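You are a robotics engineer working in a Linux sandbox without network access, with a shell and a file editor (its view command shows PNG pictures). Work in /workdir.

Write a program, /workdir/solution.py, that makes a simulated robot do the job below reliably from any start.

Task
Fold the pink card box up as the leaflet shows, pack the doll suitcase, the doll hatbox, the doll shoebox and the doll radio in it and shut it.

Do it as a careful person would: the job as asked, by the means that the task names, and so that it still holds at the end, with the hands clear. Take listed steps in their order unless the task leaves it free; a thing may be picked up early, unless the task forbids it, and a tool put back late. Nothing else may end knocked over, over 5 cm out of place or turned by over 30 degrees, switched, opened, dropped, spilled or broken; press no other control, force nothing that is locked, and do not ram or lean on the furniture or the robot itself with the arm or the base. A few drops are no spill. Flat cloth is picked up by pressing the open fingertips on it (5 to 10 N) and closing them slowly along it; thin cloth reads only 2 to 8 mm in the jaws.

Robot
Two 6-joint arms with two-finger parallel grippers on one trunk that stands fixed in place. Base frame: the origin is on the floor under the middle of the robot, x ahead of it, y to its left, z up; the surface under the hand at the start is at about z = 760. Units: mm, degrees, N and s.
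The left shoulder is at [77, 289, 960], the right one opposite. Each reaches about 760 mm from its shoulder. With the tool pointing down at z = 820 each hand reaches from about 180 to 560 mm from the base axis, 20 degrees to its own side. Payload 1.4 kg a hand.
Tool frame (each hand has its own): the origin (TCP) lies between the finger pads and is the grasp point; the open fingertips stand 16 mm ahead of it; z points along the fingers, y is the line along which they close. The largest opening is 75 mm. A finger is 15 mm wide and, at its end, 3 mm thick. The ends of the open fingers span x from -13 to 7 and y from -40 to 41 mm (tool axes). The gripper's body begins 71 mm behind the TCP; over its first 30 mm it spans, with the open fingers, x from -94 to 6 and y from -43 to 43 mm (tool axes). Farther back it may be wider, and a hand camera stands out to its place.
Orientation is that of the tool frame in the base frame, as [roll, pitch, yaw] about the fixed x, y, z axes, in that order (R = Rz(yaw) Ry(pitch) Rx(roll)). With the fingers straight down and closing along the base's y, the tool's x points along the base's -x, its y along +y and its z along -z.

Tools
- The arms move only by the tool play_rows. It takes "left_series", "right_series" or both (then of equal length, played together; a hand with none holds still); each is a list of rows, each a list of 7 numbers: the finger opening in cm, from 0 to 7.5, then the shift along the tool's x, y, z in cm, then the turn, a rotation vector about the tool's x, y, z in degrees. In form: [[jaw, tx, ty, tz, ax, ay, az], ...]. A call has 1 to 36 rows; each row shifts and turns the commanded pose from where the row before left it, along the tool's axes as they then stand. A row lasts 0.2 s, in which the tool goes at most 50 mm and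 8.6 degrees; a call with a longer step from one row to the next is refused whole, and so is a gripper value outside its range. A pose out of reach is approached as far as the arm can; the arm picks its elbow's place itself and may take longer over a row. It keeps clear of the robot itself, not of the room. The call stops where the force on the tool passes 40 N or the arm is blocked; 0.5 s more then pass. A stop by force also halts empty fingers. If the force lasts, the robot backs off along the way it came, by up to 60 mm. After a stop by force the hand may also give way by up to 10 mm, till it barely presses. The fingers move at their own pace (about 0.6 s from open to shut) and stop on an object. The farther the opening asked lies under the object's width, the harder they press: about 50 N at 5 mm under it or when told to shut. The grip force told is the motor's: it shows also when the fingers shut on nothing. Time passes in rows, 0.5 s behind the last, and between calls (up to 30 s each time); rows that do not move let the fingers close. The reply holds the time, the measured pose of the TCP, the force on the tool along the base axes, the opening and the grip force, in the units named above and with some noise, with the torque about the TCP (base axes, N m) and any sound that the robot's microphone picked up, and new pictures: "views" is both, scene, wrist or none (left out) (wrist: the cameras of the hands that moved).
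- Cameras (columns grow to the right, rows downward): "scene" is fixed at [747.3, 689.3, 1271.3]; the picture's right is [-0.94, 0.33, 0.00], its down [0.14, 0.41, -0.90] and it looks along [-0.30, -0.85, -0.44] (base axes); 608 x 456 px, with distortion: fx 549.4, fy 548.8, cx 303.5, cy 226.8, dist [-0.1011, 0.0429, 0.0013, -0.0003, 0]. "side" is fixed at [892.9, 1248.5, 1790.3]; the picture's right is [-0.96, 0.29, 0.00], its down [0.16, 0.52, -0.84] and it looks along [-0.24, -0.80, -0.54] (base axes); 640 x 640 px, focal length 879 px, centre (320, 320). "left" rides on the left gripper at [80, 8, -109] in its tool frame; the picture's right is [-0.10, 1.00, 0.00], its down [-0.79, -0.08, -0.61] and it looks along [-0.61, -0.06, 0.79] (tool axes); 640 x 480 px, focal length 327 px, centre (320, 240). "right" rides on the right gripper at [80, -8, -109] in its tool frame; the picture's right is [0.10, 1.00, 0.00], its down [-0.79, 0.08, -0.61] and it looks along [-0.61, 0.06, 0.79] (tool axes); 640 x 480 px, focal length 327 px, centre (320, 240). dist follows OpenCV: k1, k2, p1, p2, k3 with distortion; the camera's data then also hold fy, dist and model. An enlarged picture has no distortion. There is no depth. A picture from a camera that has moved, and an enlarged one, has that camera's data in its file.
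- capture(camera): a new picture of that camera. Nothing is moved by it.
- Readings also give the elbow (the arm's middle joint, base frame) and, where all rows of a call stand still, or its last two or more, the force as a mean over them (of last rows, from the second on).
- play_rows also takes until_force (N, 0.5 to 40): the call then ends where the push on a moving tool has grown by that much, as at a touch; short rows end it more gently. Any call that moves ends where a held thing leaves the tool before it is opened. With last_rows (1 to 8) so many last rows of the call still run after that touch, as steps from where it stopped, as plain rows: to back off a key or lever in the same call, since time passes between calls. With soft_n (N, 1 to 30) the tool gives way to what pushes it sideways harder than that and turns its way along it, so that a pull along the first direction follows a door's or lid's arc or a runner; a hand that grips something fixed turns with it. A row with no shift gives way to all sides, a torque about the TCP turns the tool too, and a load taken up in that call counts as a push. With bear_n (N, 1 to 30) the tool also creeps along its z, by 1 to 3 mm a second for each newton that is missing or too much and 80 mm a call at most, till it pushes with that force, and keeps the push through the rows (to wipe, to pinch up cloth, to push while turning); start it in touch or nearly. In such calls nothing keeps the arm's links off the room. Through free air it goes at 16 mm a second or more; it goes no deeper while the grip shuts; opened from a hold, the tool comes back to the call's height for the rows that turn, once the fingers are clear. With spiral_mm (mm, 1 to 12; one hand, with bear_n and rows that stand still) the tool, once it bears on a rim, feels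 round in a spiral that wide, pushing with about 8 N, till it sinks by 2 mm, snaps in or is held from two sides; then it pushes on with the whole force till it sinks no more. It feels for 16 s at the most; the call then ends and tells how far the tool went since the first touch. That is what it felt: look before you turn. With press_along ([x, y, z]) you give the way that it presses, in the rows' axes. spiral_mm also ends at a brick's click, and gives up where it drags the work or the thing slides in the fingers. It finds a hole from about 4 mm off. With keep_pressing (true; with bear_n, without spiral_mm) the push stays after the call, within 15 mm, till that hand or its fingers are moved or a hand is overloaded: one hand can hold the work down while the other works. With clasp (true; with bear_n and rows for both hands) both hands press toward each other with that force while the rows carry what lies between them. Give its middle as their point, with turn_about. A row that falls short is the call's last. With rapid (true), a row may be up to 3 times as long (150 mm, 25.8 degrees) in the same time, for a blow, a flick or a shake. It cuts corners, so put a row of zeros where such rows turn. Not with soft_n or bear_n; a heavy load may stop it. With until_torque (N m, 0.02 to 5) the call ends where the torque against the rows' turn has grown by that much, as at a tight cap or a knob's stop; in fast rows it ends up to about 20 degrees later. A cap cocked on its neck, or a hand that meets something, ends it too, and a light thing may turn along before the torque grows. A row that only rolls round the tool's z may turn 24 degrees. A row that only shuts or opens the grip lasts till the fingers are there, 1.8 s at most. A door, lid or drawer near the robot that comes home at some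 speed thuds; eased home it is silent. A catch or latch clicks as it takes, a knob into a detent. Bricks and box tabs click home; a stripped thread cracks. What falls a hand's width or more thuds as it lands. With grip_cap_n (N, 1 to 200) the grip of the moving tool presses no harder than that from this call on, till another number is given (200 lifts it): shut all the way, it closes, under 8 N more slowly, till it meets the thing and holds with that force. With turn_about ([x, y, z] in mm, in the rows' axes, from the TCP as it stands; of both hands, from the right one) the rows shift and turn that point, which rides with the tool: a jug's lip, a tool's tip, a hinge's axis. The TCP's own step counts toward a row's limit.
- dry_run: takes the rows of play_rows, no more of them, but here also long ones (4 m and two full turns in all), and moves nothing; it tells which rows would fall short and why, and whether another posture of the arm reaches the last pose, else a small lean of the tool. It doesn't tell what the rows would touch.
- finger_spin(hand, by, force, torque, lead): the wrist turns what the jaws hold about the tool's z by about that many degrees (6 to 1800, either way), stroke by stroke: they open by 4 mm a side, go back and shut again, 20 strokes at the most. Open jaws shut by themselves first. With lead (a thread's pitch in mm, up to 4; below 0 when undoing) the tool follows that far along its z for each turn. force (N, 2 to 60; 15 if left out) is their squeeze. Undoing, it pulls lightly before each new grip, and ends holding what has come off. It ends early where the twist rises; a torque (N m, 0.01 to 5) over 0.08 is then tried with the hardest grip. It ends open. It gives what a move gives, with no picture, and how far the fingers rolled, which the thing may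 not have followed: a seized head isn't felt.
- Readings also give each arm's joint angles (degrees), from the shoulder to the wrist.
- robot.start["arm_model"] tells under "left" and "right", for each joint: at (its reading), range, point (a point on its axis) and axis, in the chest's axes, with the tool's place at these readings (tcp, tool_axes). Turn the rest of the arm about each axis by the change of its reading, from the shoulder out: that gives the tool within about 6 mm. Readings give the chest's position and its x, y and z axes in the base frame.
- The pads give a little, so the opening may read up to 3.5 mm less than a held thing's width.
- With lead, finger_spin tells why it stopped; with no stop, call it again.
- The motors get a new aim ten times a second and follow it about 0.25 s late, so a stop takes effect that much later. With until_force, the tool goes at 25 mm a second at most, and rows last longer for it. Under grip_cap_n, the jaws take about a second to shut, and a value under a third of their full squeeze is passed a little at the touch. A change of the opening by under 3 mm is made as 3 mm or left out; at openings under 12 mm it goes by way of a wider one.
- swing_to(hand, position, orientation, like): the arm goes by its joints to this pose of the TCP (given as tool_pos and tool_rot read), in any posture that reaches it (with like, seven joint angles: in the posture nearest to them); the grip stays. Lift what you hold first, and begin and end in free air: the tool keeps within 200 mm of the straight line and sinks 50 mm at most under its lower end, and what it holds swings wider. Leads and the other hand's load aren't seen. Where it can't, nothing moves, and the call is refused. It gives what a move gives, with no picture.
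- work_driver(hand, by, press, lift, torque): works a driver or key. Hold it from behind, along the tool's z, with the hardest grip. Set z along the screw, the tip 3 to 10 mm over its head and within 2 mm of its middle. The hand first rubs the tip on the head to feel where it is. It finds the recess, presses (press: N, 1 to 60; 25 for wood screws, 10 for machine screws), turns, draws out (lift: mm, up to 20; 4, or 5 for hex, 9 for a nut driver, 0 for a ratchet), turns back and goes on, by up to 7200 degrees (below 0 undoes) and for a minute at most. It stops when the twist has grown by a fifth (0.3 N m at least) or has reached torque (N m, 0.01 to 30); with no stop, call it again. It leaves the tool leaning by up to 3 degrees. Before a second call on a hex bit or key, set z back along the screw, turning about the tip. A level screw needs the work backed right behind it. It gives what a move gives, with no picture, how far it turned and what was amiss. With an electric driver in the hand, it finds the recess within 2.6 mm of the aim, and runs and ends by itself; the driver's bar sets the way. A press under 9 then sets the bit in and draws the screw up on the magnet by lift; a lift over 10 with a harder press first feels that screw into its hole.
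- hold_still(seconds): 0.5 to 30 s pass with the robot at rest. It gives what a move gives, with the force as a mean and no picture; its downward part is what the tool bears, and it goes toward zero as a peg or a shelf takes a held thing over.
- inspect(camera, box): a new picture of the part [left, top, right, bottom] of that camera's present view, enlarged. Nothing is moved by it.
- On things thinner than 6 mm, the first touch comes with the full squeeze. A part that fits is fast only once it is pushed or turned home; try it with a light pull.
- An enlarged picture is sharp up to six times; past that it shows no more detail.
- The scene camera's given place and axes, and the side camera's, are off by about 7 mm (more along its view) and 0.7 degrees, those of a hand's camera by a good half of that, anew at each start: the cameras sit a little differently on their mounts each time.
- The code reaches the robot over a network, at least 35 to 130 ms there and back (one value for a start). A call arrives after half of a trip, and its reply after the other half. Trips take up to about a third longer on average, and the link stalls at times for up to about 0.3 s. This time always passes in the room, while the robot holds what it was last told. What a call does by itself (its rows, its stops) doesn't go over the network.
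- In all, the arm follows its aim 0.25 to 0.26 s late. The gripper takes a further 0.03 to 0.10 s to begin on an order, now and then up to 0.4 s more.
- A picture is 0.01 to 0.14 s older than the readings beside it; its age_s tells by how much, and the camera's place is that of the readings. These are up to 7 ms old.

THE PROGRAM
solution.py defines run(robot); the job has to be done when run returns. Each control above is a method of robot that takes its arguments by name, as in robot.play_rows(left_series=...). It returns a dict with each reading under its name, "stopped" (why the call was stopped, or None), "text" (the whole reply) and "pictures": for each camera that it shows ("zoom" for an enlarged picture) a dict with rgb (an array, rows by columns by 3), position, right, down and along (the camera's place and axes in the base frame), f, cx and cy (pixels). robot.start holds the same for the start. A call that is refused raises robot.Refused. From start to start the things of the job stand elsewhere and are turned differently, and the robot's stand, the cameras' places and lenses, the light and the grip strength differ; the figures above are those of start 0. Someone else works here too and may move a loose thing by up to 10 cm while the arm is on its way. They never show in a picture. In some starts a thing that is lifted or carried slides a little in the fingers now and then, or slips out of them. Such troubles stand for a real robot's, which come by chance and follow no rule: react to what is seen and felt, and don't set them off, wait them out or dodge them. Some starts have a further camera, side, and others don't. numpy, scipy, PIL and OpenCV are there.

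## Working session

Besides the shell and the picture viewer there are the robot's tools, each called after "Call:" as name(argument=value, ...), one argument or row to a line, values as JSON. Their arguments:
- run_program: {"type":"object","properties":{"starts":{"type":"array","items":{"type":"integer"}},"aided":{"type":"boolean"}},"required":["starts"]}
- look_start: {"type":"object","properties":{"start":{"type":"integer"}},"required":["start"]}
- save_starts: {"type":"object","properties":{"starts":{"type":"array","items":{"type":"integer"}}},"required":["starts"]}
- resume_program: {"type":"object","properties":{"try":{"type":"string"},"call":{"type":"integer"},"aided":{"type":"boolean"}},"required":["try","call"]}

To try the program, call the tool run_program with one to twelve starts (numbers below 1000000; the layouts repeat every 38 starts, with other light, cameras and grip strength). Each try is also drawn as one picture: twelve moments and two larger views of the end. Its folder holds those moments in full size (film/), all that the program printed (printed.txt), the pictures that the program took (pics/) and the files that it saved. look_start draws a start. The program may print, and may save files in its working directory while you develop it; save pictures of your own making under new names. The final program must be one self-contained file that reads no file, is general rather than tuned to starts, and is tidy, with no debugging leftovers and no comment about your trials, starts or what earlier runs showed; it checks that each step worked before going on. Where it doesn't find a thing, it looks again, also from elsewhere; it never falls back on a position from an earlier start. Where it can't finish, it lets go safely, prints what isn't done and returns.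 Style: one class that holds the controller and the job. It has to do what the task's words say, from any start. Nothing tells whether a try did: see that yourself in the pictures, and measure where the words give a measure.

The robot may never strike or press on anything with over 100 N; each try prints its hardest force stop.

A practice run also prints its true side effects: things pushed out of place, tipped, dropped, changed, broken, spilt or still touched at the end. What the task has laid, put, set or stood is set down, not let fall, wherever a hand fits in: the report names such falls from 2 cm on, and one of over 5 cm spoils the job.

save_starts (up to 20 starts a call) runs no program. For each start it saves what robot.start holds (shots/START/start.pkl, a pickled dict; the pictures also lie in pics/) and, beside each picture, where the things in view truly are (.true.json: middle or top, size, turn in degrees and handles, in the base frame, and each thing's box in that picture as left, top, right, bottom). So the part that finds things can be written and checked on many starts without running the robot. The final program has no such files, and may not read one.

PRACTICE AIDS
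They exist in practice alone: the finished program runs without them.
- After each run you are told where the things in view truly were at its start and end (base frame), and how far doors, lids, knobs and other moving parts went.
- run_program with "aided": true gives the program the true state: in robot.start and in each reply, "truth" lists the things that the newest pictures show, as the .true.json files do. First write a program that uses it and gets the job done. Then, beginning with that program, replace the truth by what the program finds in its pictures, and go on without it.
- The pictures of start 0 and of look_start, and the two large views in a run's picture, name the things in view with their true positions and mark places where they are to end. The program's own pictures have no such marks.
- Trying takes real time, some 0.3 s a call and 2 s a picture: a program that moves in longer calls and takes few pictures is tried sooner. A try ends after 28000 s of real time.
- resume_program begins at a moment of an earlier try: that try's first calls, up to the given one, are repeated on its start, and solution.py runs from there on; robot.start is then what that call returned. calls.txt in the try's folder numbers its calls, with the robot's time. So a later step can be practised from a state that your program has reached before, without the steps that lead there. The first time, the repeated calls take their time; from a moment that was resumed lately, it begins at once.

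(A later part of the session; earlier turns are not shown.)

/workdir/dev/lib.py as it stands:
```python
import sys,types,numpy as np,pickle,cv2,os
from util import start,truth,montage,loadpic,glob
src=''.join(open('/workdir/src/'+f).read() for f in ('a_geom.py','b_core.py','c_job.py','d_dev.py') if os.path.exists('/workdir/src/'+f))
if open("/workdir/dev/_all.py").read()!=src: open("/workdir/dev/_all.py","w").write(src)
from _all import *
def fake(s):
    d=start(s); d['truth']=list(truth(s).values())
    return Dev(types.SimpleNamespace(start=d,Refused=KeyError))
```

```bash
cd /workdir/src && sed -n 234,520p c_job.py
```

```text
            spot = self.point(hand, tip) + (move.length - 14 - np.hypot(spoke @ move.out, spoke[2])) * (cos(angle) * move.out + sin(angle) * Z)
            slant = min(angle + 20, 170)
            self.follow(hand, spot - axes @ tip, axes, forces=max(share * move.squash, 8) * (cos(slant) * Z - sin(slant) * move.out), tip=tip)
            if angle > 168:
                break

    def fold_flat(self, moves, _):
        """Pushes a panel that is ajar up and over, and lets it come back."""
        hand, move = self.arrange(moves)
        force, tip = TORQUE / move.length, move.tips[6]
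        self.follow(hand, move.places[1] - [0 * Z, Z], move.axes[1], forces=[0 * Z, -Z], tip=tip, step=6)
        inward = force * np.interp(move.angles, [15, 45, 80, 135], [2.1, 1.8, 1.1, 1])
        upward = force * np.interp(move.angles, [0, 15, 40, 90, 135], [0, .45, .4, 0, -1.3])
        forces, rest = np.outer(upward, Z) - np.outer(inward, move.out), self.angle(move.name)
        if rest > 30:
            forces *= np.clip((move.angles - rest) / (.6 * rest + 30), .1, 1)[:, None]
        if move.squash:
            self.follow(hand, move.places[2:11], jaws=move.jaws[2:11], forces=forces[:9], tip=tip, step=3)
            with suppress(Stopped):
                self.squash(hand, move)
        else:
            self.follow(hand, move.places[2:6], jaws=move.jaws[2:6], forces=forces[:4], tip=tip, step=3)
            self.lead(hand, move.places[6:], .7 * forces[4:], tip, move.jaws[6:])
        clear = move.places[8] + move.back * move.out
        self.follow(hand, [*move.places[:7:-1], clear, clear + 30 * Z], move.axes[1], tip=tip, step=7)
        self.look(**{move.name: 90 if move.squash else 55})

    def lead(self, hand, places, forces, tip, jaws=None, offset=0):
        """Leads the tool through places against a load that is only roughly known. Gives the offset that it took."""
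        axes = self.tool(hand, self.goal[hand])[1]
        for k, (place, force) in enumerate(zip(places, forces)):
            for _ in range(3):
                self.follow(hand, place + offset, jaws=None if jaws is None else jaws[k], forces=force, tip=tip, step=3)
                miss = place + axes @ tip - self.point(hand, tip)
                self.trace('miss', miss)
                offset = offset + .8 * np.clip(miss, -10, 10)
                if np.linalg.norm(miss) < (3 if k == len(places) - 1 else 8):
                    break
        return offset

    def grip(self, name, shapes, slant=55, opening=36, pivot=False, count=2500, **more):
        """A move in which the fingers come over a wall's edge, take it by its faces and go with it through these shapes.
        With pivot, the wall may do some of its turning between the pads."""
        (ends, inward), k, side = GRIPS[name], NUMBER[name], self.random.choice([-1., 1.], count)
        slants, share = self.random.uniform(-slant, slant, count), self.random.random(count)
        y, z = np.outer(side, Z), apply(about(Z, slants), inward)
        axes, shapes = np.stack([np.cross(y, z), y, z], -1), [self.shape()] * 2 + shapes
        turns, shifts = np.array([s[0][k] for s in shapes]), np.array([s[1][k] for s in shapes])
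        places = (ends[0] + np.outer(share, np.subtract(ends[1], ends[0])))[:, None] - np.eye(len(shapes))[0, :, None] * 45 * z[:, None]
        slip = pivot * self.random.random(count)
        swings = turn(np.multiply.outer(-slip, turn_of(turns @ turns[0].T))) @ turns if pivot else turns
        return SimpleNamespace(places=apply(turns, places) + shifts, axes=swings @ axes[:, None], shapes=shapes,
                               jaws=[opening] * 2 + [3] * (len(shapes) - 2), merit=-.06 * abs(slants) - 2 * abs(share - .5) - 3 * slip,
                               touch=(), skip=(name, 'top', 'inner', 'earL', 'earR') if name == 'front' else (name,), **more)

    def take(self, hand, move, force=200):
        self.follow(hand, move.places[1], move.axes[1], step=7)
        return self.clamp(hand, 0, force)

    def let_go(self, hand, opening=36, way=45):
        place, axes = self.tool(hand, self.goal[hand])
        self.clamp(hand, opening)
        self.follow(hand, place - way * axes[:, 2], step=8)

    def ajar_moves(self, name, tries):
        """Moves that bend a crease of flat card: the rest of the blank is tipped up by a wall that stands while
        the panel is held down, or a fingertip lifts the panel's edge."""
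        (region, walls), top, moves = TIPPING[name], min(46 + 6 * tries, 64), []
        shapes = [self.shape(name, **{name: a}) for a in np.linspace(0, top, 5)[1:]]
        for move in [self.grip(wall, shapes, 45) for wall in walls if self.angle(wall) > 70]:
            lever = np.linalg.norm(move.places[:, 3] - move.places[:, 2], axis=1) / np.radians(top / 4)
            moves.append(varied(move, name=name, region=region, press=-22 * Z, action=self.tip, lever=lever,
                                merit=move.merit - .15 * np.maximum(min(100, lever.max()) - lever, 0)))
        if name in STROKES and (name.startswith('side') or tries > 1):
            move = self.edge_stroke(name, 45)
            push = -min(3 + .4 * tries, 4) * TORQUE / move.length * move.out
            moves.append(varied(move, action=self.lift_edge, merit=move.merit - 12, loads={1: push, -1: push}, press=move.press - 3 * Z))
        return moves

    def tip(self, hand, move):
        self.take(hand, move)
        self.follow(hand, move.places[2:], move.axes[2:], forces=(.5 + TORQUE / move.lever) * unit(np.diff(move.places[1:], axis=0)), step=6)
        self.follow(hand, move.places[-2:0:-1], move.axes[-2:0:-1], step=8)
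        self.let_go(hand)
        self.unpin()

    def set_ajar(self, moves, _):
        """Bends a panel's crease so far that it stays off the table."""
        hand, move = self.arrange(moves)
        move.action(hand, move)
        self.look(**{move.name: 10})

    def touching(self, name, spots, shapes, axes, side=0):
        """Where a fingertip is when its finger just touches a panel's outer face, over these spots of the panel and
        in these shapes, and the points of the panel that it touches. Side names the finger, or is 0 for both."""
        balls, k = hand_balls(0), NUMBER[name]
        finger = balls[(balls[:, 3] == 0) & (balls[:, 2] > -46), :3] - TIP
        mine = np.outer(np.broadcast_to(side, len(axes)), finger[:, 1]) >= 0
        axes, tips, contacts = np.broadcast_to(axes, (len(axes), len(shapes), 3, 3)), [], []
        for i, ((x, y, gap), (turns, shifts)) in enumerate(zip(spots, shapes)):
            flat = finger @ np.swapaxes(axes[:, i], 1, 2) @ turns[k] + [x, y, 0]
            first = np.where((outside(name, flat) < 0) & mine, flat[..., 2], -99).argmax(1)
            contacts.append(flat[np.arange(len(flat)), first])
            tips.append(turns[k] @ [x, y, 0] + shifts[k] - np.outer(contacts[-1][:, 2] + gap, turns[k][:, 2]))
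        return np.stack(tips, 1), np.stack(contacts, 1)

    def ear_move(self, name):
        """A move that swings an ear in and pinches it on its side. Unless the other ear props the side, it is
        pushed near its foot, or the side would tip in and the ear's corner catch on the floor."""
        (sx, sy), wall, start = np.sign(PANELS[name][3][0]), PANELS[name][0], min(self.angle(name), 70)
        propped = max(self.angle(ear + name[-1]) for ear in ('ear', 'rear') if ear != name[:-1]) > 70
        angles = np.r_[start, start, [a for a in (-20, 5, 30, 55, 80, 105, 130, 155, 180) if a > start + 5]]
        heights = np.interp(angles, [80, 130], [28 if propped else 18, 33])
        spots = np.c_[sx * (96.5 + heights), sy * np.interp(angles, [55, 130], [112, 104]), np.r_[12, 12, 0 * angles[3:], -6]]
        shapes = [self.shape(**{name: a, wall: np.interp(a, [30, 105], [88, 92])}) for a in angles]
        axes, side, merit = self.upright(-sx * X, (0, 0), 45, 2000)
        twist = self.random.uniform(-1, 1, (len(axes), 3)) * [20, 25, 50] * self.random.random((len(axes), 1))
        axes = turn(twist[:, None] * np.interp(angles, [30, 105], [1, 0])[:, None]) @ axes[:, None]
        tips, contacts = self.touching(name, spots, shapes, axes, side)
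        high, far = (abs(contacts[..., :2]) - [96.5, 68.3]).T
        tipping = (high / np.maximum(far, 1))[(angles > 0) & (angles < 100)].mean(0)
        merit = .6 * merit - (4 if propped else 20) * tipping - .02 * np.linalg.norm(twist, axis=1)
        jaws = np.clip(98 - sx * tips[..., 0] + np.interp(angles, [30, 55, 80, 180], [-50, -20, 12, -4]), 0, 75)
        places = tips - apply(axes, finger_tip(side[:, None], jaws))
        places[:, 0] += (68 - heights[0]) * Z
        forces = 2 * np.c_[-sx * cos(angles), -sy * sin(angles), 0 * angles] * (angles < 170)[:, None]
        return SimpleNamespace(places=places, axes=axes, openings=jaws, jaws=np.median(jaws, 0), shapes=shapes, merit=merit,
                               touch=(wall,), skip=(name,), forces=forces, name=name, propped=propped,
                               region=np.add(((-70, -75), (70, 75)), (0, 25 * sy)).tolist(), press=-20 * Z)

    def fold_ear(self, moves, _):
        """Folds an ear so far that it springs back to square."""
        hand, move = self.arrange(moves)
        self.follow(hand, move.places[1], move.axes[1], move.openings[1], step=9)
        self.follow(hand, move.places[2:], move.axes[2:], move.openings[2:], move.forces[2:], step=6)
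        place = move.places[-1] * [0, 1, 1] + np.sign(move.places[-1, 0]) * (89 if move.propped else 96) * X
        self.follow(hand, [place, place + 36 * Z], jaws=12, step=6)
        self.look(**{move.name: 90})

    def steer(self, hand, move, keys):
        """Follows some of a move's poses one by one, and learns how much of its forces the card really takes."""
        forces, share = move.forces, 1
        for k in keys:
            self.follow(hand, move.places[k], move.axes[k], move.jaws[k], share * forces[k], step=5)
            (place, axes), (goal, goal_axes) = self.tool(hand), self.tool(hand, self.goal[hand])
            aside, aside_axes = self.tool(hand, self.goal[hand] + self.push(hand, self.goal[hand], forces[k]))
            ahead, given = (forces[k] @ (p + a @ TIP - goal - goal_axes @ TIP) for p, a in ((place, axes), (aside, aside_axes)))
            share = np.clip(share - .8 * ahead / given, .5, 1.7)
            self.trace('share', share)

    def roll_move(self):
        """A move in which one fingertip stands the front wall up and rolls its top and the inner wall over the
        ears, while the other finger comes down outside the front wall. A wall that has been rolled before is
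        stood up by the outer finger. A key holds the inner fingertip's y and z, the opening, the lean, three creases
        and the force along y and z."""
        axes, side, merit = self.upright(-Y, (-3, 3), 25)
        keys, bends = [], (self.angle('top'), self.angle('inner'))
        curl, steep = sum(bends), np.interp(sum(bends), [55, 100], [40, 20])
        slope = np.array([cos(steep), sin(steep)])
        for a in np.linspace(min(self.angle('front') + .5 * curl * (curl < 30), 50), 88, 6):
            force = np.interp(a, [15, 45], [5.5, 2]), np.interp(a, [15, 45, 88], [1.5, .6, 0])
            if curl < 30:
                keys.append((-75.5 - 101.4 * cos(a), max(101.4 * sin(a) - np.interp(a, [40, 88], [13, 22]), 2), 0, 12, a, 0, 0, *force))
            elif curl < 55:
                keys.append((*self.on_panel('inner', -152, 2, front=a)[1:], 0, 12, a, *bends, *force))
            else:
                keys.append((*75 * slope + [-73 - 52 * cos(a), 48 * sin(a) - 5], 75, steep, a, *bends, 4, 0))
        for least, room, lean in ((25, -20, 14), (45, 0, 16), (65, 15, 18), (85, 18, 20), (105, 12, 20), (118, 2, 14)):
            a = np.clip(curl, least, 118)
            top = min(a - 12, 90)
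            _, y, z = self.on_panel('inner', -154.4, 2 * (a < 90), front=90, top=top, inner=a - top)
            keys.append((y, z, max(y + 73 + room, 0) / cos(lean), lean, 90, top, a - top, 5 * max(cos(a), 0), -np.interp(a, [85, 118], [5.5, 8]) * sin(a)))
            if curl >= 55 and least < 80:
                keys[-1] = (*52 * slope + [-73, 44], 52, steep, 90, *bends, 4, 0)
        y, z, *rest = keys[0]
        keys = np.array([(y - 14, z + 35 + 15 * (curl > 30), *rest), (y - 14, z, *rest), *keys, (-39, 22, 34, 4, 90, 90, 48, 2, -8),
                         (-39, 5, 34, 0, 90, 90, 56, 2, -7), (-39, 75, 34, 0, 90, 90, 90, 0, 0)])
        axes = about(X, keys[:, 3]) @ axes[:, None]
        tips = foremost(axes[:, -1], -Z)[:, None] - np.multiply.outer(np.outer(side, keys[:, 2] / 2), Y)
        shift = self.random.uniform(-45, 45, len(axes))
        places = np.c_[0 * keys[:, 0], keys[:, :2]] + np.outer(shift, X)[:, None] - apply(axes, tips)
        return SimpleNamespace(places=places, axes=axes, jaws=keys[:, 2], merit=1.5 * merit - .05 * abs(shift), touch=('table',),
                               shapes=[self.shape(front=a, top=b, inner=c) for a, b, c in keys[:, 4:7]], skip=('front', 'top', 'inner'),
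                               forces=np.c_[0 * keys[:, 0], keys[:, 7:]], seat=places[:, -1] - [0, 11.5, 75], loads={12: -8 * Z, -2: -25 * Z},
                               region=((-70, 25 if curl >= 55 else 5), (70, 60)), press=-22 * Z)

    def roll_front(self, moves, _):
        """Rolls the front wall over the ears and seats its tabs."""
        hand, move = self.arrange(moves)
        if hasattr(move, 'forces'):
            self.follow(hand, move.places[1], move.axes[1], step=7)
            self.follow(hand, move.places[2:8], move.axes[2:8], move.jaws[2:8], move.forces[2:8], step=6)
            self.x[CREASES] = self.angles(front=85)
            self.update(self.snapshots(), ['front'], [])
            if self.angle('front') < 55:
                raise Trouble("the front wall didn't come up")
            self.steer(hand, move, range(8, 13))
            self.follow(hand, move.places[13:16], move.axes[13:16], move.jaws[13:16], move.forces[13:16])
        self.seat_tabs(hand, move.seat)

    def seat_tabs(self, hand, seat):
        """Pinches the inner wall against the front wall and draws it down with a light grip, until its tabs click.
        At the seat the fingertips would stand on the table between the two."""
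        for height in (14, 8, 18, 12):
            self.follow(hand, seat + [0, 8, height])
            self.trace('pinch', self.clamp(hand, 0))
            if self.opening(hand) < 11.3:
                break
            self.clamp(hand, self.opening(hand) + 18)
        for grip in (12, 12, 15, 10):
            if self.clicks > 1 or not 6 < self.clamp(hand, 0) < 13:
                break
            self.clamp(hand, 0, grip)
            with suppress(Stopped):
                self.follow(hand, [self.stay(hand)] * 3, forces=np.outer([-8, -16, -25], Z))
            self.follow(hand, self.stay(hand))
            if self.clicks < 2:
                self.clamp(hand, 15)
                self.lead(hand, [seat + 20 * Z], [0 * Z], TIP)
        self.clamp(hand, self.opening(hand) + 19)
        self.follow(hand, seat + [[0, 2, 16], [0, 0, 70]], step=6)
        self.look(**dict(front=90, top=81, inner=99, earL=90, earR=90, sideL=91, sideR=91) if self.clicks > 1 else dict(front=55, top=55, inner=62))

    def tab_move(self):
        """A move in which the fingers come down on both sides of the rolled front wall."""
        axes, _, merit = self.upright(-Y, (-3, 3), 30)
        shift = self.random.uniform(-40, 40, len(axes))
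        seats = np.outer(shift, X) - 67.5 * Y - apply(axes, foremost(axes, -Z))
        return SimpleNamespace(places=seats[:, None] + [[0, 8, 80], [0, 8, 6]], axes=axes[:, None], jaws=[36, 36], shapes=[self.shape()] * 2,
                               seat=seats, loads={1: -23 * Z}, merit=merit - .05 * abs(shift), touch=('base',), skip=('front', 'top', 'inner', 'earL', 'earR'))

    @staticmethod
    def prods(axes, direction, least, best):
        """Those of some tool axes in which the shut fingers' tip goes ahead in a level direction, with the tip, the lean
        of the fingers' leading face and a merit."""
        balls, tips = hand_balls(0), foremost(axes, unit(direction - .5 * Z))
        above = (balls[(balls[:, 3] == 0) & (balls[:, 2] < -10), :3] - tips[:, None]) @ np.swapaxes(axes, 1, 2)
        lean = atan2(-above @ direction, above[..., 2]).min(1)
        good = (lean > least) & (above[..., 2].min(1) > 0)
        return axes[good], tips[good], lean[good], -.08 * abs(lean[good] - best) - .06 * acos(-axes[good, 2, 2])

    def back_moves(self, top=88):
        """Moves that lift the lid by a wing, in line with the back wall."""
        backs, lids = np.linspace(self.angle('back'), top, 7)[1:], [self.angle('lid') / 2 + 3] + [6] * 5
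        shapes = [self.shape(back=a, lid=b) for a, b in zip(backs, lids)]
        return [self.grip(name, shapes, 50, pivot=True, region=MIDDLE, press=-16 * Z) for name in ('wingL', 'wingR')]

    def break_back(self, moves, _):
        """Lifts the lid and lets it come back, so that it stays ajar."""
        hand, move = self.arrange(moves)
        self.take(hand, move, 12)
        self.follow(hand, move.places[2:], move.axes[2:], forces=[1.7 * turns[NUMBER['lid']][:, 2] for turns, _ in move.shapes[2:]], step=7)
        self.follow(hand, move.places[-2:3:-1], move.axes[-2:3:-1], step=8)
        self.let_go(hand)
        self.look(back=28, lid=2)

    def on_panel(self, name, y, gap=0., **creases):
        """A point over the middle of a panel's outer face, after changes of the creases."""
        turns, shifts = self.shape(**creases)
        return turns[NUMBER[name]] @ [0, y, -gap] + shifts[NUMBER[name]]

    def lid_move(self):
        """A move in which the shut fingertips go under the lid's end and lead it over. Then they open and stand on it.
        The rear one presses the box down at the lid's crease, and the hand turns about that to shut the lid."""
        slopes, backs, rest = np.array([AJAR, AJAR, 82, 95]), np.linspace(self.angle('back'), 88, 5), self.angle('lid')
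        axes = about(X, AJAR - 90) @ about(Z, self.random.uniform(-40, 40, 2500)) @ self.upright(Y, (0, 0), 40, 2500)[0]
        axes, tips, lean, merit = self.prods(axes, -Y, 4, 20)
        back, lid, inward = np.array([(backs[0], rest, 22)] * 3 + [(a, max(rest, 10), 24) for a in backs[1:]] +
                                     [(90, max(rest, b), c) for b, c in ((27, 32), (40, 45), (52, 58))], float).T
        total = back + lid
        along, normal = np.c_[0 * back, cos(total), sin(total)], np.c_[0 * back, -sin(total), cos(total)]
        corner = 71.5 * Y + 1.5 * Z + 48 * np.c_[0 * back, cos(back), sin(back)] + 135.5 * along - 3.5 * normal
        corner[:2] += [(16 + 40 * max(cos(total[0] + self.angle('flap')), 0)) * Y + 15 * Z, 14 * Y]
        slope, shift = np.minimum(lean[:, None], 90 - total), self.random.uniform(-25, 25, len(axes))
        places = corner - inward[:, None] * np.stack([0 * slope, sin(slope), cos(slope)], -1) - apply(axes, tips)[:, None]
        forces = (normal + np.outer(np.clip(total - 110, 0, 15) / -30, [1, 1, 1]) * along) * (TORQUE / (135 - inward))[:, None]
        sole, stride = foremost(axes, -about(X, AJAR - 90) @ Z), np.outer(38 * np.sign(axes[:, 1, 1]), Y)
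        turned = about(X, slopes - AJAR) @ axes[:, None]
        spots = np.array([self.on_panel('lid', 131, gap, back=89, lid=a) for a, gap in zip(slopes, (5, 0, 0, 0))])
        stances = spots + (2 * apply(axes, stride) * X)[:, None] - apply(turned, (sole + stride)[:, None])
        return SimpleNamespace(places=np.concatenate([places, stances], 1) + np.outer(shift, X)[:, None], tip=tips, heel=sole + stride, toe=sole - stride,
                               axes=np.concatenate([axes[:, None].repeat(len(back), 1), turned], 1), jaws=np.r_[0 * back, [74] * 4],
                               shapes=[self.shape(back=a, lid=b) for a, b in zip([*back, 89, 89, 89, 89], [*lid, AJAR - 4, *slopes[1:]])],
                               merit=merit - .04 * abs(shift), touch=('lid', 'flap', 'back'), skip=(), region=RIM, press=3 * Y - 16 * Z,
                               forces=forces, release=len(back) + 2, loads={-2: -20 * Z}, sequel=self.tuck_move(AJAR))

    def tuck_move(self, lid):
```

```bash
cd /workdir/src && sed -n 521,783p c_job.py
```

```text
        """A move in which the upright fingers' face carries the flap's edge over the front wall."""
        axes, tips, lean, merit = (part[:2500] for part in self.prods(self.leans(58, 20000), Y, 2, 9))
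        rest = min(self.angle('flap'), 75)
        flaps = np.r_[rest, rest, np.linspace(rest, 113, 5)]
        shapes = [self.shape(back=89, lid=lid, flap=a) for a in flaps]
        edges = np.array([self.on_panel('flap', 293.5, back=89, lid=lid, flap=a) for a in flaps])
        edges[:2] += [-30 * Y + 15 * Z, -14 * Y]
        depths, shift = np.minimum(edges[:, 2] - 58, 21), self.random.uniform(-40, 40, len(axes))
        places = edges + (np.outer(shift, X) - apply(axes, tips))[:, None] + depths[:, None] * (np.outer(np.tan(np.radians(lean)), Y) - Z)[:, None]
        turns, bending = np.array([turns[NUMBER['flap']] for turns, _ in shapes]), TORQUE / 40 * np.sqrt((flaps - rest) / (113 - rest))
        forces = bending[:, None] * turns[:, :, 2] - (2 + bending * np.interp(flaps, [55, 75, 90, 113], [1, .6, .2, -.2]))[:, None] * turns[:, :, 1]
        return SimpleNamespace(places=places, axes=axes[:, None], tip=tips, jaws=0 * flaps, shapes=shapes, lean=lean,
                               forces=forces * np.interp(flaps, [80, 113], [1, .7])[:, None], touch=('top', 'inner', 'lid'), skip=('flap',),
                               merit=merit - .03 * abs(shift) - .5 * np.maximum(lean - 16, 0))

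    def stand(self, hand, move, key, force):
        """Takes the hand that stands on the lid to one of its poses, and gives the lid's angle that the hand shows."""
        self.follow(hand, move.places[key], move.axes[key], forces=force, tip=.7 * move.heel + .3 * move.toe, step=5)
        _, y, z = self.point(hand, move.toe) - self.point(hand, move.heel)
        self.trace('stand', round(atan2(-y, z)), self.point(hand, move.heel), self.point(hand, move.toe))
        return atan2(-y, z)

    def step_on(self, hand, move):
        """Sets the rear finger down on the lid, close to its crease and yet safely on it. Gives the move as it had to be shifted."""
        _, along, normal = about(X, AJAR - 90).T
        spot = move.places[-3] + move.axes[-3] @ move.heel
        for _ in range(4):
            self.follow(hand, move.places[-3] - 2 * normal, move.axes[-3], forces=-2.5 * normal, tip=move.toe)
            self.x[CREASES] = self.angles(back=89, lid=self.stand(hand, move, -3, -2 * Y - 9 * Z))
            miss = (spot - self.point(hand, move.heel)) @ along
            if abs(miss) < 4:
                return move
            self.follow(hand, move.places[-4] + 5 * normal, move.axes[-4], forces=-2 * normal, tip=move.toe)
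            move = varied(move, places=move.places + .9 * miss * along)
            self.follow(hand, move.places[-4] + 3 * normal, forces=-2 * normal, tip=move.toe)
        raise Trouble('the hand finds no footing on the lid')

    def tuck_flap(self, hand, move):
        """While a hand stands on the lid, the other bends the flap in and keeps it so until it has gone down behind the
        front wall. Tells whether it has."""
        other, press, stances = OTHER[hand], -4.5 * Y - 20 * Z, self.joints(hand, move.places[-3:-1], move.axes[-3:-1])[0]
        tuck = varied(self.tuck_move(np.clip(self.stand(hand, move, -3, -2 * Y - 9 * Z) - 1, 58, 67)),
                      beside=np.r_[stances, stances + self.push(hand, stances, press, move.heel)])
        numbers, q, _ = self.options(other, tuck, 24)
        if not len(numbers):
            raise Trouble("the other hand doesn't reach the flap")
        tuck = variant(tuck, numbers[0])
        self.failed[other].append(q[0, 1])
        self.bring({other: (q[0, 0], 0)})
        self.update(self.snapshots(), [], [])
        lag = self.lead(other, tuck.places[1:2], [0 * Z], tuck.tip) * [0, 0, 1]
        for k in range(2, len(tuck.places) - 1):
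            self.follow(other, tuck.places[k] + lag, forces=tuck.forces[k], tip=tuck.tip)
            if k == 3:
                self.stand(hand, move, -3, press + 6 * Z)
        lag = self.lead(other, tuck.places[-1:], tuck.forces[-1:], tuck.tip, offset=lag)
        self.follow(other, tuck.places[-1] + lag, forces=tuck.forces[-1] + 2 * Z, tip=tuck.tip)
        with suppress(Stopped):
            self.stand(hand, move, -2, press)
        place = self.stay(other)
        lift = max(66 - self.point(other, tuck.tip)[2], 5) * (Z - sin(tuck.lean) * Y) - 4 * Y
        self.lead(other, [place + lift], [2 * Z], tuck.tip)
        self.follow(other, [self.stay(other) - 20 * Y + 5 * Z, place + 40 * Z - 55 * Y], tip=tuck.tip, step=7)
        self.x[CREASES] = self.angles(lid=self.stand(hand, move, -2, -1 * Y - 12 * Z), flap=92)
        pictures = self.snapshots()
        if self.update(pictures, ['flap'], [])[1]:
            self.update(pictures + self.vantage(['flap'], pictures), ['flap'], [])
        return self.angle('flap') > 71

    def shut_lid(self, moves, _):
        """One hand brings the lid over and stands on it. The other, which held the box until then, tucks the flap in.
        Behind the front wall, the flap springs against it and holds the lid."""
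        hand, move = self.arrange(moves)
        self.follow(hand, move.places[1], move.axes[1], tip=move.tip, step=8)
        self.follow(hand, move.places[2:-4], forces=move.forces[2:], tip=move.tip, step=6)
        self.follow(hand, move.places[-4], jaws=74, forces=move.forces[-1], tip=move.toe, step=5)
        self.x[CREASES] = self.angles(back=89, lid=AJAR - 4)
        if (move.places[-4] - self.tool(hand)[0]) @ unit(move.forces[-1]) > 22:
            self.follow(hand, move.places[-5::-1], jaws=0, tip=move.tip, step=6)
            raise Trouble("the lid doesn't go between the walls")
        self.update(self.snapshots(), [], ['lid'])
        move = self.step_on(hand, move)
        hold, self.hold = self.hold, None
        self.follow(hold.hand, hold.places[1] + [0 * Z, 8 * Z - 4 * Y, 25 * Z - 50 * Y], tip=hold.tip, step=7)
        for _ in range(4):
            self.update(self.snapshots(), [], ['lid', 'flap'])
            if self.tuck_flap(hand, move):
                self.stand(hand, move, -1, -15 * Z)
                break
            move = self.step_on(hand, move)
            self.x[CREASES] = self.angles(flap=55)
        self.follow(hand, self.stay(hand) + [0 * Z, 50 * Z], step=6)
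        self.look(back=88, lid=93)
        self.bring({hand: (PARK, 75) for hand in SIDE})
        self.look(back=88, lid=93)

    # ------------------------------------------------------------ packing

    def item_frame(self, name):
        """An item's axes and the middle of its foot, in the box frame."""
        (axes, origin), pose = self.box_frame(), self.items[name]
        return about(Z, pose[2] - self.x[2]), (np.r_[pose[:2], TABLE + pose[3]] - origin) @ axes

    def put(self, name, foot, yaw):
        """Takes it that an item stands at a pose of the box frame."""
        self.items[name] = np.r_[in_room(self.x[None, BOX], foot[None])[0, 0, :2], yaw + self.x[2], foot[2]]

    def packed(self, name):
        axes, foot = self.item_frame(name)
        points = (item_outline(name) @ axes.T + foot)[:, :2]
        return abs(np.clip(points, *STOWAGE) - points).max() < 5

    def picks(self, name, count=4000):
        """Moves in which a hand takes an item from where it lies. Their grips are tool poses in the item's frame."""
        (axes, foot), size, moves = self.item_frame(name), ITEMS[name][0], []
        for yaw, width in ((0, size[1]), (90, size[0])):
            yaws = self.random.uniform(0, 360, count) if name == 'hatbox' else yaw + self.random.choice([0., 180.], count)
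            pitches, rolls = self.random.uniform(-45, 45, count), self.random.uniform(-11, 11, count) * self.random.random(count)
            tools = about(Z, yaws) @ about(Y, pitches) @ about(X, rolls) @ DOWN
            heights = 3.5 + abs(sin(rolls)) * (width / 2 + 12) - apply(tools, foremost(tools, -Z))[:, 2]
            grips = apply(tools, [1, 0, -9]) * [1, 1, 0] + np.outer(heights, Z)
            moves.append(SimpleNamespace(
                places=np.stack([grips + 35 * (Z - tools[..., 2]), grips], 1) @ axes.T + foot, axes=(axes @ tools)[:, None],
                jaws=[min(width + 30, 75)] * 2, shapes=[self.shape()] * 2, touch=(), skip=(name, 'low things'), grip=grips, tool=tools,
                merit=-.08 * abs(pitches) - .2 * abs(rolls) - max(width - 50, 0) / 3, width=width))
        return moves

    def lays(self, name, feet, yaws, merit, touch, count=1500):
        """Moves that set an item down at one of some poses of the box frame, in a grip that can take it up."""
        moves = []
        for pick, hand in product(self.picks(name), SIDE):
            numbers, _, merits = self.options(hand, pick, 60)
            if len(numbers) > 2 and len(feet):
                which, pose = self.random.integers(len(numbers), size=count), self.random.integers(len(feet), size=count)
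                grips, tools, turns = pick.grip[numbers[which]], pick.tool[numbers[which]], about(Z, yaws[pose])
                places = (apply(turns, grips) + feet[pose])[:, None] + [68 * Z, 0 * Z]
                moves.append(varied(pick, places=places, axes=(turns @ tools)[:, None], jaws=[pick.width + 12] * 2, hands=[hand],
                                    merit=merits[which] + merit[pose], grip=grips, tool=tools, foot=feet[pose], yaw=yaws[pose],
                                    wide=pick.jaws[0], item=name, touch=touch))
        return moves

    def rake_moves(self, name):
        """Moves in which the shut fingers press on an item and draw it toward the near part of the place where the items lay."""
        pose, (axes, origin), tools = self.items[name], self.box_frame(), self.leans(66, 30000)
        way = np.r_[self.home + 35 * unit(arm_foot(min(SIDE, key=lambda hand: -SIDE[hand] * pose[1]))[:2] - self.home) - pose[:2], 0]
        way *= min(1, 60 / np.linalg.norm(way))
        swept, tips = item_points(name, pose) + np.multiply.outer([.5, 1], way)[:, None], foremost(tools, -Z)
        if np.linalg.norm(way) < 15 or min(self.item_gap(other, swept).min() for other in self.items if other != name) < 2:
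            return []
        top = self.item_frame(name)[1] + ITEMS[name][0][2] * Z
        places = top + np.outer([0, 0, 1, 1], way @ axes) + np.outer([30, 0, 0, 30], Z) - apply(tools, tips)[:, None]
        return [SimpleNamespace(places=places, axes=tools[:, None], tip=tips, jaws=[0] * 4, shapes=[self.shape()] * 4, touch=(), skip=(name,),
                                merit=-.1 * acos(-tools[:, 2, 2]), item=name, way=way, anywhere=True)]

    def rake(self, moves):
        """Draws an item nearer."""
        hand, move = self.arrange(moves)
        name, pose = move.item, self.items[move.item]
        self.spot(name, hand)
        places = move.places + np.r_[self.items[name][:2] - pose[:2], 0] @ self.box_frame()[0]
        if np.linalg.norm(places[0] - move.places[0]) > 15:
            raise Moved(f'the {name} has moved')
        places[1:3] += self.lead(hand, [places[1] + 9 * Z], [0 * Z], move.tip) * [1, 1, .5]
        self.follow(hand, places[[1, 1, 2]], forces=np.outer([0, 1, 2], unit(places[2] - places[1])) - np.outer([2, 5, 5], Z), tip=move.tip)
        self.follow(hand, [self.stay(hand), places[3]], tip=move.tip, step=6)
        self.items[name] = self.items[name] + np.r_[move.way / 2, 0]
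        self.spot(name, hand)

    def pack_moves(self, name, count=6000):
        """Moves that set an item down in a free corner of the box or, failing that, on one that is packed."""
        packed = [other for other in self.items if other != name and self.packed(other)]
        feet = np.c_[self.random.uniform(*STOWAGE + [[15], [-15]], (count, 2)), np.full(count, 3.5)]
        for k, other in enumerate(packed):
            feet[k:60:len(packed)] = self.item_frame(other)[1] + (ITEMS[other][0][2] + 1) * Z
        yaws = 90 * self.random.integers(4, size=count) + self.random.normal(0, 12 if name != 'hatbox' else 45, count)
        points, stacked = item_outline(name) @ about(Z, -yaws) + feet[:, None], feet[:, 2] > 10
        walls = np.minimum(points[..., :2] - STOWAGE[0], STOWAGE[1] - points[..., :2]).min(1)
        others = np.min([self.item_gap(other, in_room(self.x[None, BOX], points)[0]).min(1) for other in self.items if other != name], 0)
        good = (walls.min(1) > 0) & (others > np.where(stacked, 0, 5)) & (feet[:, 2] < 28)
        merit = .3 * np.minimum(others, 14) - (.4 - .1 * len(packed)) * abs(walls - 5).sum(1) - 14 * stacked
        return self.lays(name, feet[good], yaws[good], merit[good], packed) or self.rake_moves(name)

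    def spot(self, name, hand):
        """Looks for an item near where it should be, and then everywhere."""
        picture = self.shoot(hand)
        self.study(picture)
        views = [self.view(picture)]
        if not any(self.fit_item(name, views, self.items[name], reach) for reach in (45, 130)):
            self.seek(name)
            raise Moved(f'the {name} was not in its place')

    def seek(self, name):
        pictures = []
        for count in (2, 4, 6):
            pictures += self.survey(count)
            if self.find_items([name], pictures):
                return
        raise GivenUp(f"the {name} isn't to be seen")

    def carry(self, moves):
        """Takes an item up and sets it down elsewhere."""
        hand, move, q, _ = self.choose(moves)
        name, pose = move.item, self.items[move.item]

        def pick():
            axes, foot = self.item_frame(name)
            return np.array([move.grip + 35 * (Z - move.tool[:, 2]), move.grip]) @ axes.T + foot, axes @ move.tool

        def holding():
            return abs(self.opening(hand) - move.width) < 9

        def set_down(places, axes):
            self.follow(hand, places, axes, step=6)
            self.clamp(hand, move.jaws[1])
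            self.follow(hand, places[0], step=8)

        self.unpin()
        places, axes = pick()
        self.bring({hand: (self.joints(hand, places[0], axes)[0], move.wide), OTHER[hand]: (PARK, 75)})
        for _ in range(2):
            self.spot(name, hand)
            if (abs(self.items[name] - pose)[:3] > [20, 20, 15]).any():
                raise Moved(f'the {name} has moved')
            places, axes = pick()
            self.follow(hand, places[0], axes, step=6)
        offset = self.lead(hand, [.35 * places[0] + .65 * places[1]], [0 * Z], TIP)
        self.lead(hand, places[1:], [0 * Z], TIP, offset=offset)
        if self.tool(hand)[0][2] < places[1, 2] + 6:
            self.clamp(hand, 0, 14)
        if not holding():
            self.clamp(hand, min(self.opening(hand) + 8, 75))
            self.follow(hand, places[0], step=8)
            self.spot(name, hand)
            raise Trouble(f'the fingers missed the {name}')
        try:
            self.follow(hand, [places[1] + 20 * Z, places[0]], step=7)
            self.bring({hand: (q[0], 0)}, margin=20)
            self.confirm()
            set_down(move.places, move.axes)
        except Trouble:
            if holding():
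                places, axes = pick()
                self.bring({hand: (self.joints(hand, places[0], axes)[0], 0)}, margin=20)
                set_down(places, axes)
            else:
                self.fallen.add(name)
                self.withdraw()
                self.seek(name)
            raise
        self.fallen.discard(name)
        self.put(name, move.foot, move.yaw)
        self.spot(name, hand)

    # ------------------------------------------------------------ making room

    def wall_grips(self, shapes):
        """Moves in which a hand takes the box by a wall that stands, and goes with it through these shapes."""
        return [self.grip(name, shapes, 65) for name in ('sideL', 'sideR', 'front') if self.angle(name) > 70]

    def within_reach(self, poses, moves, count=90):
        """For each hand and pose of the box, roughly how many variants of these moves it can do."""
        found = {hand: np.zeros(len(poses)) for hand in SIDE}
        for move in moves:
```

```bash
cd /workdir/dev && cat off.py offall.sh offsum.py; cat ../src/d_dev.py
```

```text
"""offline dry run: ideal robot, no physics"""
from lib import *
import _all,sys,time,inspect,traceback
class Ideal:
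    Refused=KeyError
    def __init__(s,st):
        s.start=st; s.q={h:np.array(st[h+'_joint angles'])[[0,1,3,4,5,6]] for h in SIDE}; s.w={h:75. for h in SIDE}; s.n=0; s.t=0; s.held={h:0 for h in SIDE}
    def dry_run(s,**k): return {"text":"every row is in reach"}
    def play_rows(s,left_series=None,right_series=None,**k):
        r={'stopped':None,'text':''}; s.n+=1; s.t+=.6+.2*len(left_series or right_series)
        for h,rows in (('left',left_series),('right',right_series)):
            for row in rows or []:
                if row[0]*10>s.held[h]: s.held[h]=0
                s.w[h]=max(row[0]*10,s.held[h])
            s.q[h]=s.c.pending.get(h,s.c.goal[h])
            r[h+'_joint angles']=np.insert(s.q[h],2,0); r[h+'_grip_width']=s.w[h]; r[h+'_contact_force']=[0,0,0]
        return r
class Off(BoxJob):
    verbose=True
    def __init__(c,s):
        d=start(s); r=Ideal(d); super().__init__(r); r.c=c; c.s=s; c.log=[]
        t=truth(s)['pink card box']; c.x[BOX]=[*t['centre'][:2],t['yaw']]
        h,c.table,c.items=pickle.load(open(f'/workdir/dev/real/{s}.pkl' if os.path.exists(f'/workdir/dev/real/{s}.pkl') else f'/workdir/dev/maps/{s}.pkl','rb')); c.field=distance_field(h); c.h=h; c.home=np.mean([p[:2] for p in c.items.values()],0)
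        c.t0=time.time()
    def say(c,*a):
        c.log.append(' '.join(map(str,a)))
        if c.verbose: print(*a,flush=True)
    def trace(c,*a):
        if a[0]=='STEP': c.step=a[1]
    def look_around(c):
        for h in SIDE: c.goal[h]=PARK; c.aim[h]=forward(h,PARK); c.robot.q[h]=PARK
        c.reply=c.robot.play_rows(left_series=[[7.5,0,0,0,0,0,0]])
    def look(c,**e):
        c.x[CREASES]=c.angles(**e); c.robot.t+=1
        if e: c.say(f'  {c.step}', 'ok', c.last, f't={c.robot.t:.0f} real {time.time()-c.t0:.0f}')
        if 'inner' in e: c.clicks=2; c.x[CREASES]=c.angles(front=90,top=81,inner=99)
    def update(c,*a): return 1,[]
    def snapshots(c): return []
    def choose(c,moves):
        r=super().choose(moves); c.last=r[0]; return r
    def spot(c,*a,**k): return True
    pending={}
    def play(c,hand,goals,*a):
        c.pending={hand:np.reshape(goals,(-1,6))[-1]}; super().play(hand,goals,*a); c.pending={}
    def clamp(c,hand,jaw,force=200):
        f=inspect.stack()[1].frame.f_locals
        if jaw==0 and hasattr(f.get('move'),'width'): c.robot.held[hand]=f['move'].width
        return super().clamp(hand,jaw,force)
    def rake(c,moves):
        m=moves[0]; p=c.items[m.item].copy(); super().rake(moves); c.items[m.item]=p+np.r_[m.way,0]; c.say('  rake ok',m.item,c.last)
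    def carry(c,moves):
        super().carry(moves); c.say('  carried',moves[0].item,c.last, f't={c.robot.t:.0f} real {time.time()-c.t0:.0f}')
    def slide(c,poses):
        c.say('  slide from',c.x[BOX],'to',poses[-1],'in',len(poses),f'real {time.time()-c.t0:.0f}'); super().slide(poses)
    def advance(c,groups):
        try: super().advance(groups)
        except Trouble as e: c.say('  TROUBLE',[s.name for s in groups[0]],e); c.nt=getattr(c,'nt',0)+1
        if getattr(c,'nt',0)>2: raise GivenUp('too many troubles')
def setang(c,**k): c.x[CREASES]=c.angles(**k)
def why(c):
    """print why variants fail"""
    def options(hand, move, count):
        r=BoxJob.options(c,hand,move,count)
        q,room=c.joints(hand,move.places,move.axes); ok=np.nonzero(room.min(1)>5)[0][:60]
        print('  opt',hand,len(r[0]),'reach',(room.min(1)>5).sum(),'/',len(room), 'best',r[2][:1])
        if len(r[0])<12 and len(ok):
            for k,(jaw,shape) in enumerate(zip(move.jaws,move.shapes)):
                g=c.gaps(hand,q[ok,k],jaw,shape,skip=('arm',*move.skip))
                bad={n:(round(float(v.max()),1),round(float((v>(-3 if n in move.touch else 1.5)).mean()),2)) for n,v in g.items() if (v>(-3 if n in move.touch else 1.5)).mean()<.5}
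                if bad: print('     key',k,bad)
        elif len(ok)==0: print('     room per key',room.max(0).round(0))
        return r
    c.options=options
def draw(c,extra=()):
    im=cv2.applyColorMap(np.uint8(np.clip(c.h/330,0,1)*255),cv2.COLORMAP_TURBO)[...,::-1].copy(); im[c.table>0]=90; im[:36,73:247]//=2
    im=cv2.resize(im,None,fx=3,fy=3,interpolation=cv2.INTER_NEAREST)
    px=lambda p:np.int32(((p[...,:2]-CORNER[:2])/CELL*3+1)[...,::-1])
    for pose,col in [(c.x[BOX],(255,150,170)),*[(e,(0,255,0)) for e in extra]]:
        fr=c.shape()
        for k,n in enumerate(NAMES):
            o=PANELS[n][3]@fr[0][k][:,:2].T+fr[1][k]; cv2.polylines(im,[px(in_room(np.array([pose]),o)[0])],True,col,1)
    for n,p in c.items.items(): cv2.polylines(im,[px(item_points(n,p))],True,(255,255,0),1)
    for h in SIDE: cv2.circle(im,px(arm_foot(h)).tolist(),5,(255,0,0),-1)
    im=im[570:0:-1,780:90:-1].copy(); cv2.putText(im,str(c.s),(2,22),0,.8,(255,255,255)); return im
def real(run,s,call):
    '''an ideal robot in the state that a real run had'''
    f=glob.glob(f'/workdir/runs/{run}*_start{s}')[0]; c=Off(s%38)
    c.__dict__.update(pickle.load(open(f'{f}/at{call:03d}.pkl','rb'))); c.__dict__.update(pickle.load(open(f'{f}/room.pkl','rb'))); c.h=np.float32(c.heights); c.field=distance_field(c.h)
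    c.robot.q=dict(c.goal); c.robot.w=dict(c.jaw); c.look_around=lambda:None
    c.reply=c.robot.play_rows(left_series=[[c.jaw['left']/10,0,0,0,0,0,0]]); return c
def whyway(c):
    def bring(ends,margin=10):
        try: return BoxJob.bring(c,ends,margin)
        except Trouble:
            for h,(q,j) in ends.items():
                for tag,qq,jj in (('start',c.reading(h),c.jaw[h]),('end',q,j)):
                    g=c.gaps(h,qq,max(j,c.jaw[h])); print('   way',h,tag,qq.round(),{k:round(float(v)) for k,v in g.items() if v<15})
            raise
    c.bring=bring
if __name__=='__main__':
    for s in map(int,sys.argv[1:]):
        c=Off(s); print('== layout',s,c.x[BOX],flush=True)
        try: c.work()
        except Exception: print(traceback.format_exc()[-1200:])
        pickle.dump((c.x,c.items,c.log),open(f'/tmp/off{s}.pkl','wb'))
#!/bin/bash
export OMP_NUM_THREADS=1 OPENBLAS_NUM_THREADS=1
python -c "import lib"
for s in ${@:-$(seq 0 37)}; do echo $s; done | xargs -P2 -I{} sh -c 'python off.py {} > /tmp/off{}.txt 2>&1'
import re,sys
for s in (map(int,sys.argv[1:]) if sys.argv[1:] else range(38)):
    try: L=open(f'/tmp/off{s}.txt').read().split('\n')
    except: continue
    o=[]
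    for l in L:
        w=l.split()
        if not w: continue
        if w[0]=='slide': x=f'>{w[w.index("in")+1]}'
        elif len(w)>1 and w[1]=='ok': x=w[0][:2]+w[0][-1]*(w[0][-1] in 'LR')
        elif w[0]=='carried': x='P'
        elif w[0]=='TROUBLE': x='!'+l.split(']')[1][5:19].replace(' ','_')
        elif w[0]=='Traceback': x='CRASH'
        elif l.startswith('the box is'): x='DONE'
        else: continue
        if not o or x!=o[-1] or x[0] in 'P>': o.append(x)
    t=re.findall(r't=(\d+) real (\d+)','\n'.join(L))
    print(s,' '.join(o),t[-1] if t else '')


import pickle, time, os, inspect, traceback
np.set_printoptions(precision=1, suppress=True, linewidth=220)
TRUE = {'front': 'front wall', 'top': 'wall top', 'inner': 'inner wall', 'back': 'back wall', 'lid': 'lid', 'flap': 'lid flap',
        'sideR': 'right side', 'sideL': 'left side', 'earR': 'right front ear', 'earL': 'left front ear',
        'rearR': 'right back ear', 'rearL': 'left back ear', 'wingR': 'right lid wing', 'wingL': 'left lid wing'}
T0 = time.time()


def slim(p):
    return {k: (cv2.imencode('.png', v)[1] if k == 'rgb' else v) for k, v in p.items() if k != 'image'}


class Spy:
    def __init__(self, robot, job):
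        self.robot, self.job, self.start, self.Refused = robot, job, robot.start, robot.Refused

    def __getattr__(self, name):
        def call(**k):
            r = getattr(self.robot, name)(**k); j = self.job
            j.calls += 1
            if name != 'dry_run': j.take_truth(r)
            if name == 'play_rows':
                ex = [l for l in r['text'].split('\n') if l and not l.startswith(('t:', 'left_', 'right_', 'chest', 'stops so far')) and 'joints allow' not in l]
                if ex: j.say('   !!', j.calls, [e[:130] for e in ex], loud=False)
            return r
        return call


class Dev(BoxJob):
    record, quiet = True, True

    def __init__(self, robot):
        self.tr, self.calls, self.looks, self.shown = {}, 0, 0, {}
        super().__init__(Spy(robot, self))
        self.take_truth(robot.start)

    def say(self, *a, loud=False):
        with open('log.txt', 'a') as f: print(*a, file=f)
        if loud or not self.quiet: print(*a)

    def trace(self, *a):
        self.say('     ', *a)

    def take_truth(self, reply):
        self.fresh = {t['name'].replace('pink card box', '').strip(): t for t in reply.get('truth', [])}
        self.tr.update(self.fresh)

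    def ta(self):
        out = []
        for n, m in TRUE.items():
            if m in self.tr and abs(self.tr[m]['now'] - self.shown.get(n, 0)) > .9:
                self.shown[n] = self.tr[m]['now']; out.append(f"{n}={self.shown[n]:.0f}")
        if '' in self.tr and abs(self.tb() - self.shown.get('box', 0)).max() > 1.5:
            self.shown['box'] = self.tb(); out.append(f'box {self.tb()}')
        return ' '.join(out)

    def tb(self):
        t = self.tr['']; return np.array([*t['centre'][:2], t['yaw']])

    def true_angles(self):
        return np.array([self.tr[TRUE[n]]['now'] if TRUE.get(n) in self.tr else self.angle(n) for n in NAMES])

    def status(self, hand, tag='', tip=(0, 0, 15)):
        p, R = self.tool(hand); g, G = self.tool(hand, self.goal[hand])
        F = self.box_frame()[0].T @ np.array(self.reply[hand + '_contact_force'])
        self.say(f'{self.calls:3d} {tag} tip', p + R @ tip, 'err', p + R @ tip - g - G @ tip, 'F', F, 'w', self.opening(hand), self.ta(), f"t={self.reply['t']:.0f}/{time.time() - T0:.0f}")

    def follow(self, hand, places, axes=None, jaws=None, forces=0., tip=(0, 0, 15), step=4):
        who = inspect.stack()[1].function
        try: super().follow(hand, places, axes, jaws, forces, tip, step)
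        finally: self.status(hand, hand[0] + ' ' + who, tip)

    def choose(self, moves):
        t = time.time(); r = super().choose(moves); h, m, q, hold = r
        if inspect.stack()[1].function != 'can':
            self.say('   chose', h, 'q', q[1], f'lean {acos(-m.axes[1][2, 2]):.0f}', 'at', m.places[1], 'hold', hold and (hold.places[1], round(acos(-hold.axes[1][2, 2]))), f'{time.time() - t:.0f}s')
        return r

    def update(self, pictures, names, others):
        self.looks += 1
        if self.record:
            pickle.dump(dict(x=self.x, P=self.P, names=names, others=others, items=self.items, clicks=self.clicks, bent=self.bent, pics=[slim(p) for p in pictures], true=self.true_angles(), tb=self.tb() if '' in self.tr else None, white=self.white,
                             who=[f.function for f in inspect.stack()[2:4]], calls=self.calls), open(f'look{self.looks:03d}.pkl', 'wb'))
        if not hasattr(self, 'tb0') and '' in self.tr: self.tb0 = self.x[BOX] - self.tb()
        quality, doubtful = super().update(pictures, names, others)
        wrong = [f'{n}:{a:.0f}/{b:.0f}' for n, a, b in zip(NAMES, self.angles(), self.true_angles()) if abs(a - b) > 4 or n in names]
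        self.say(f'   look {self.looks} n{len(pictures)} q{100 * quality:.0f}', doubtful or '', 'off', (self.x[BOX] - self.tb() - self.tb0 + 180) % 360 - 180 if '' in self.tr else self.x[BOX], *wrong, self.ta())
        return quality, doubtful

    def fit_item(self, name, views, pose, reach=45):
        ok = super().fit_item(name, views, pose, reach); t = self.tr.get('doll ' + name)
        if t and name in self.items and self.table is not None:
            self.say('   item', name, ok, self.items[name], 'off', self.items[name][:2] - t['centre'][:2], round((self.items[name][2] - t['yaw'] + 90) % 180 - 90), 'z', t['centre'][2], 'tilt', t.get('tilt'))
            if self.record and len(views) == 1: pickle.dump(dict(x=self.x, P=self.P, pics=[slim(views[0].picture)], white=self.white, name=name, pose=pose, t=t, items=self.items), open(f'spot{self.calls:03d}.pkl', 'wb'))
        return ok

    def settle(self, poses, pictures):
        if self.record:
            pickle.dump(dict(x=self.x, P=self.P, poses=poses, white=self.white, tb=self.tb() if '' in self.tr else None), open('survey.pkl', 'wb'))
            for k, p in enumerate(pictures): pickle.dump(slim(p), open(f'sv{k:02d}.pkl', 'wb'))
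        ok = super().settle(poses, pictures)
        if '' in self.tr: self.say('   settled off', ok, (self.x[BOX] - self.tb() + 180) % 360 - 180)
        return ok

    def slide(self, poses):
        self.say('   slide from', self.x[BOX], 'to', poses[-1], 'in', len(poses)); super().slide(poses)

    def advance(self, groups):
        self.save(f'at{self.calls:03d}.pkl')
        if self.reply['t'] > 2900: raise GivenUp('DEV TIME')
        self.say(f'ADVANCE call {self.calls}', [s.name for s in groups[0]])
        try: super().advance(groups)
        except Trouble as e: self.say('TROUBLE', e); raise

    def save(self, name):
        if not self.record: return
        keep = {k: getattr(self, k) for k in ('x', 'P', 'aim', 'goal', 'jaw', 'items', 'calls', 'tr', 'force', 'hold', 'tb0', 'white', 'clicks', 'looks', 'fallen', 'bent', 'home') if hasattr(self, k)}
        pickle.dump(keep, open(name, 'wb'))
        if not os.path.exists('room.pkl'):
            pickle.dump(dict(heights=np.float16(self.heights), table=np.float32(self.table), fixed={n: slim(p) | dict(rgb=np.zeros(p['rgb'].shape[:2] + (0,))) for n, p in self.fixed.items()}), open('room.pkl', 'wb'))

    def vantage(self, names, pictures):
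        self.say('   vantage', names); return super().vantage(names, pictures)

    def load(self, folder, call):
        self.__dict__.update(pickle.load(open(f'{folder}/at{call:03d}.pkl', 'rb'))); self.__dict__.update(pickle.load(open(f'{folder}/room.pkl', 'rb')))
        self.field = distance_field(np.float32(self.heights)); self.take_truth(self.reply); self.look_around = lambda: None

    def go(self):
        try: self.work()
        except Exception: print(traceback.format_exc()[-900:])
        print(f"t={self.reply['t']:.0f} real {time.time() - T0:.0f} cpu {time.process_time():.0f}")
```

```bash
cd /workdir/dev && time ./offall.sh 0 4 9 28 && python offsum.py 0 4 9 28; grep -h -i -E "trouble|Traceback|Error" /tmp/off{0,4,9,28}.txt | head
```

```text
0 siL siR reL reR eaL eaR >3 >18 wiL wiR fl >18 P P P P li DONE ('899', '78')
4 siL siR reL reR eaL eaR >3 >17 wiR wiL fl >19 >2 P P P P >5 li DONE ('901', '111')
9 siL >5 siR reL reR eaL eaR wiR >13 fl >15 wiL P P P P li DONE ('936', '117')
28 siL siR reL reR eaL eaR >17 wiR wiL fl >16 P P P P >8 li DONE ('909', '114')
real	3m46.966s
user	6m41.579s
sys	0m15.278s
```

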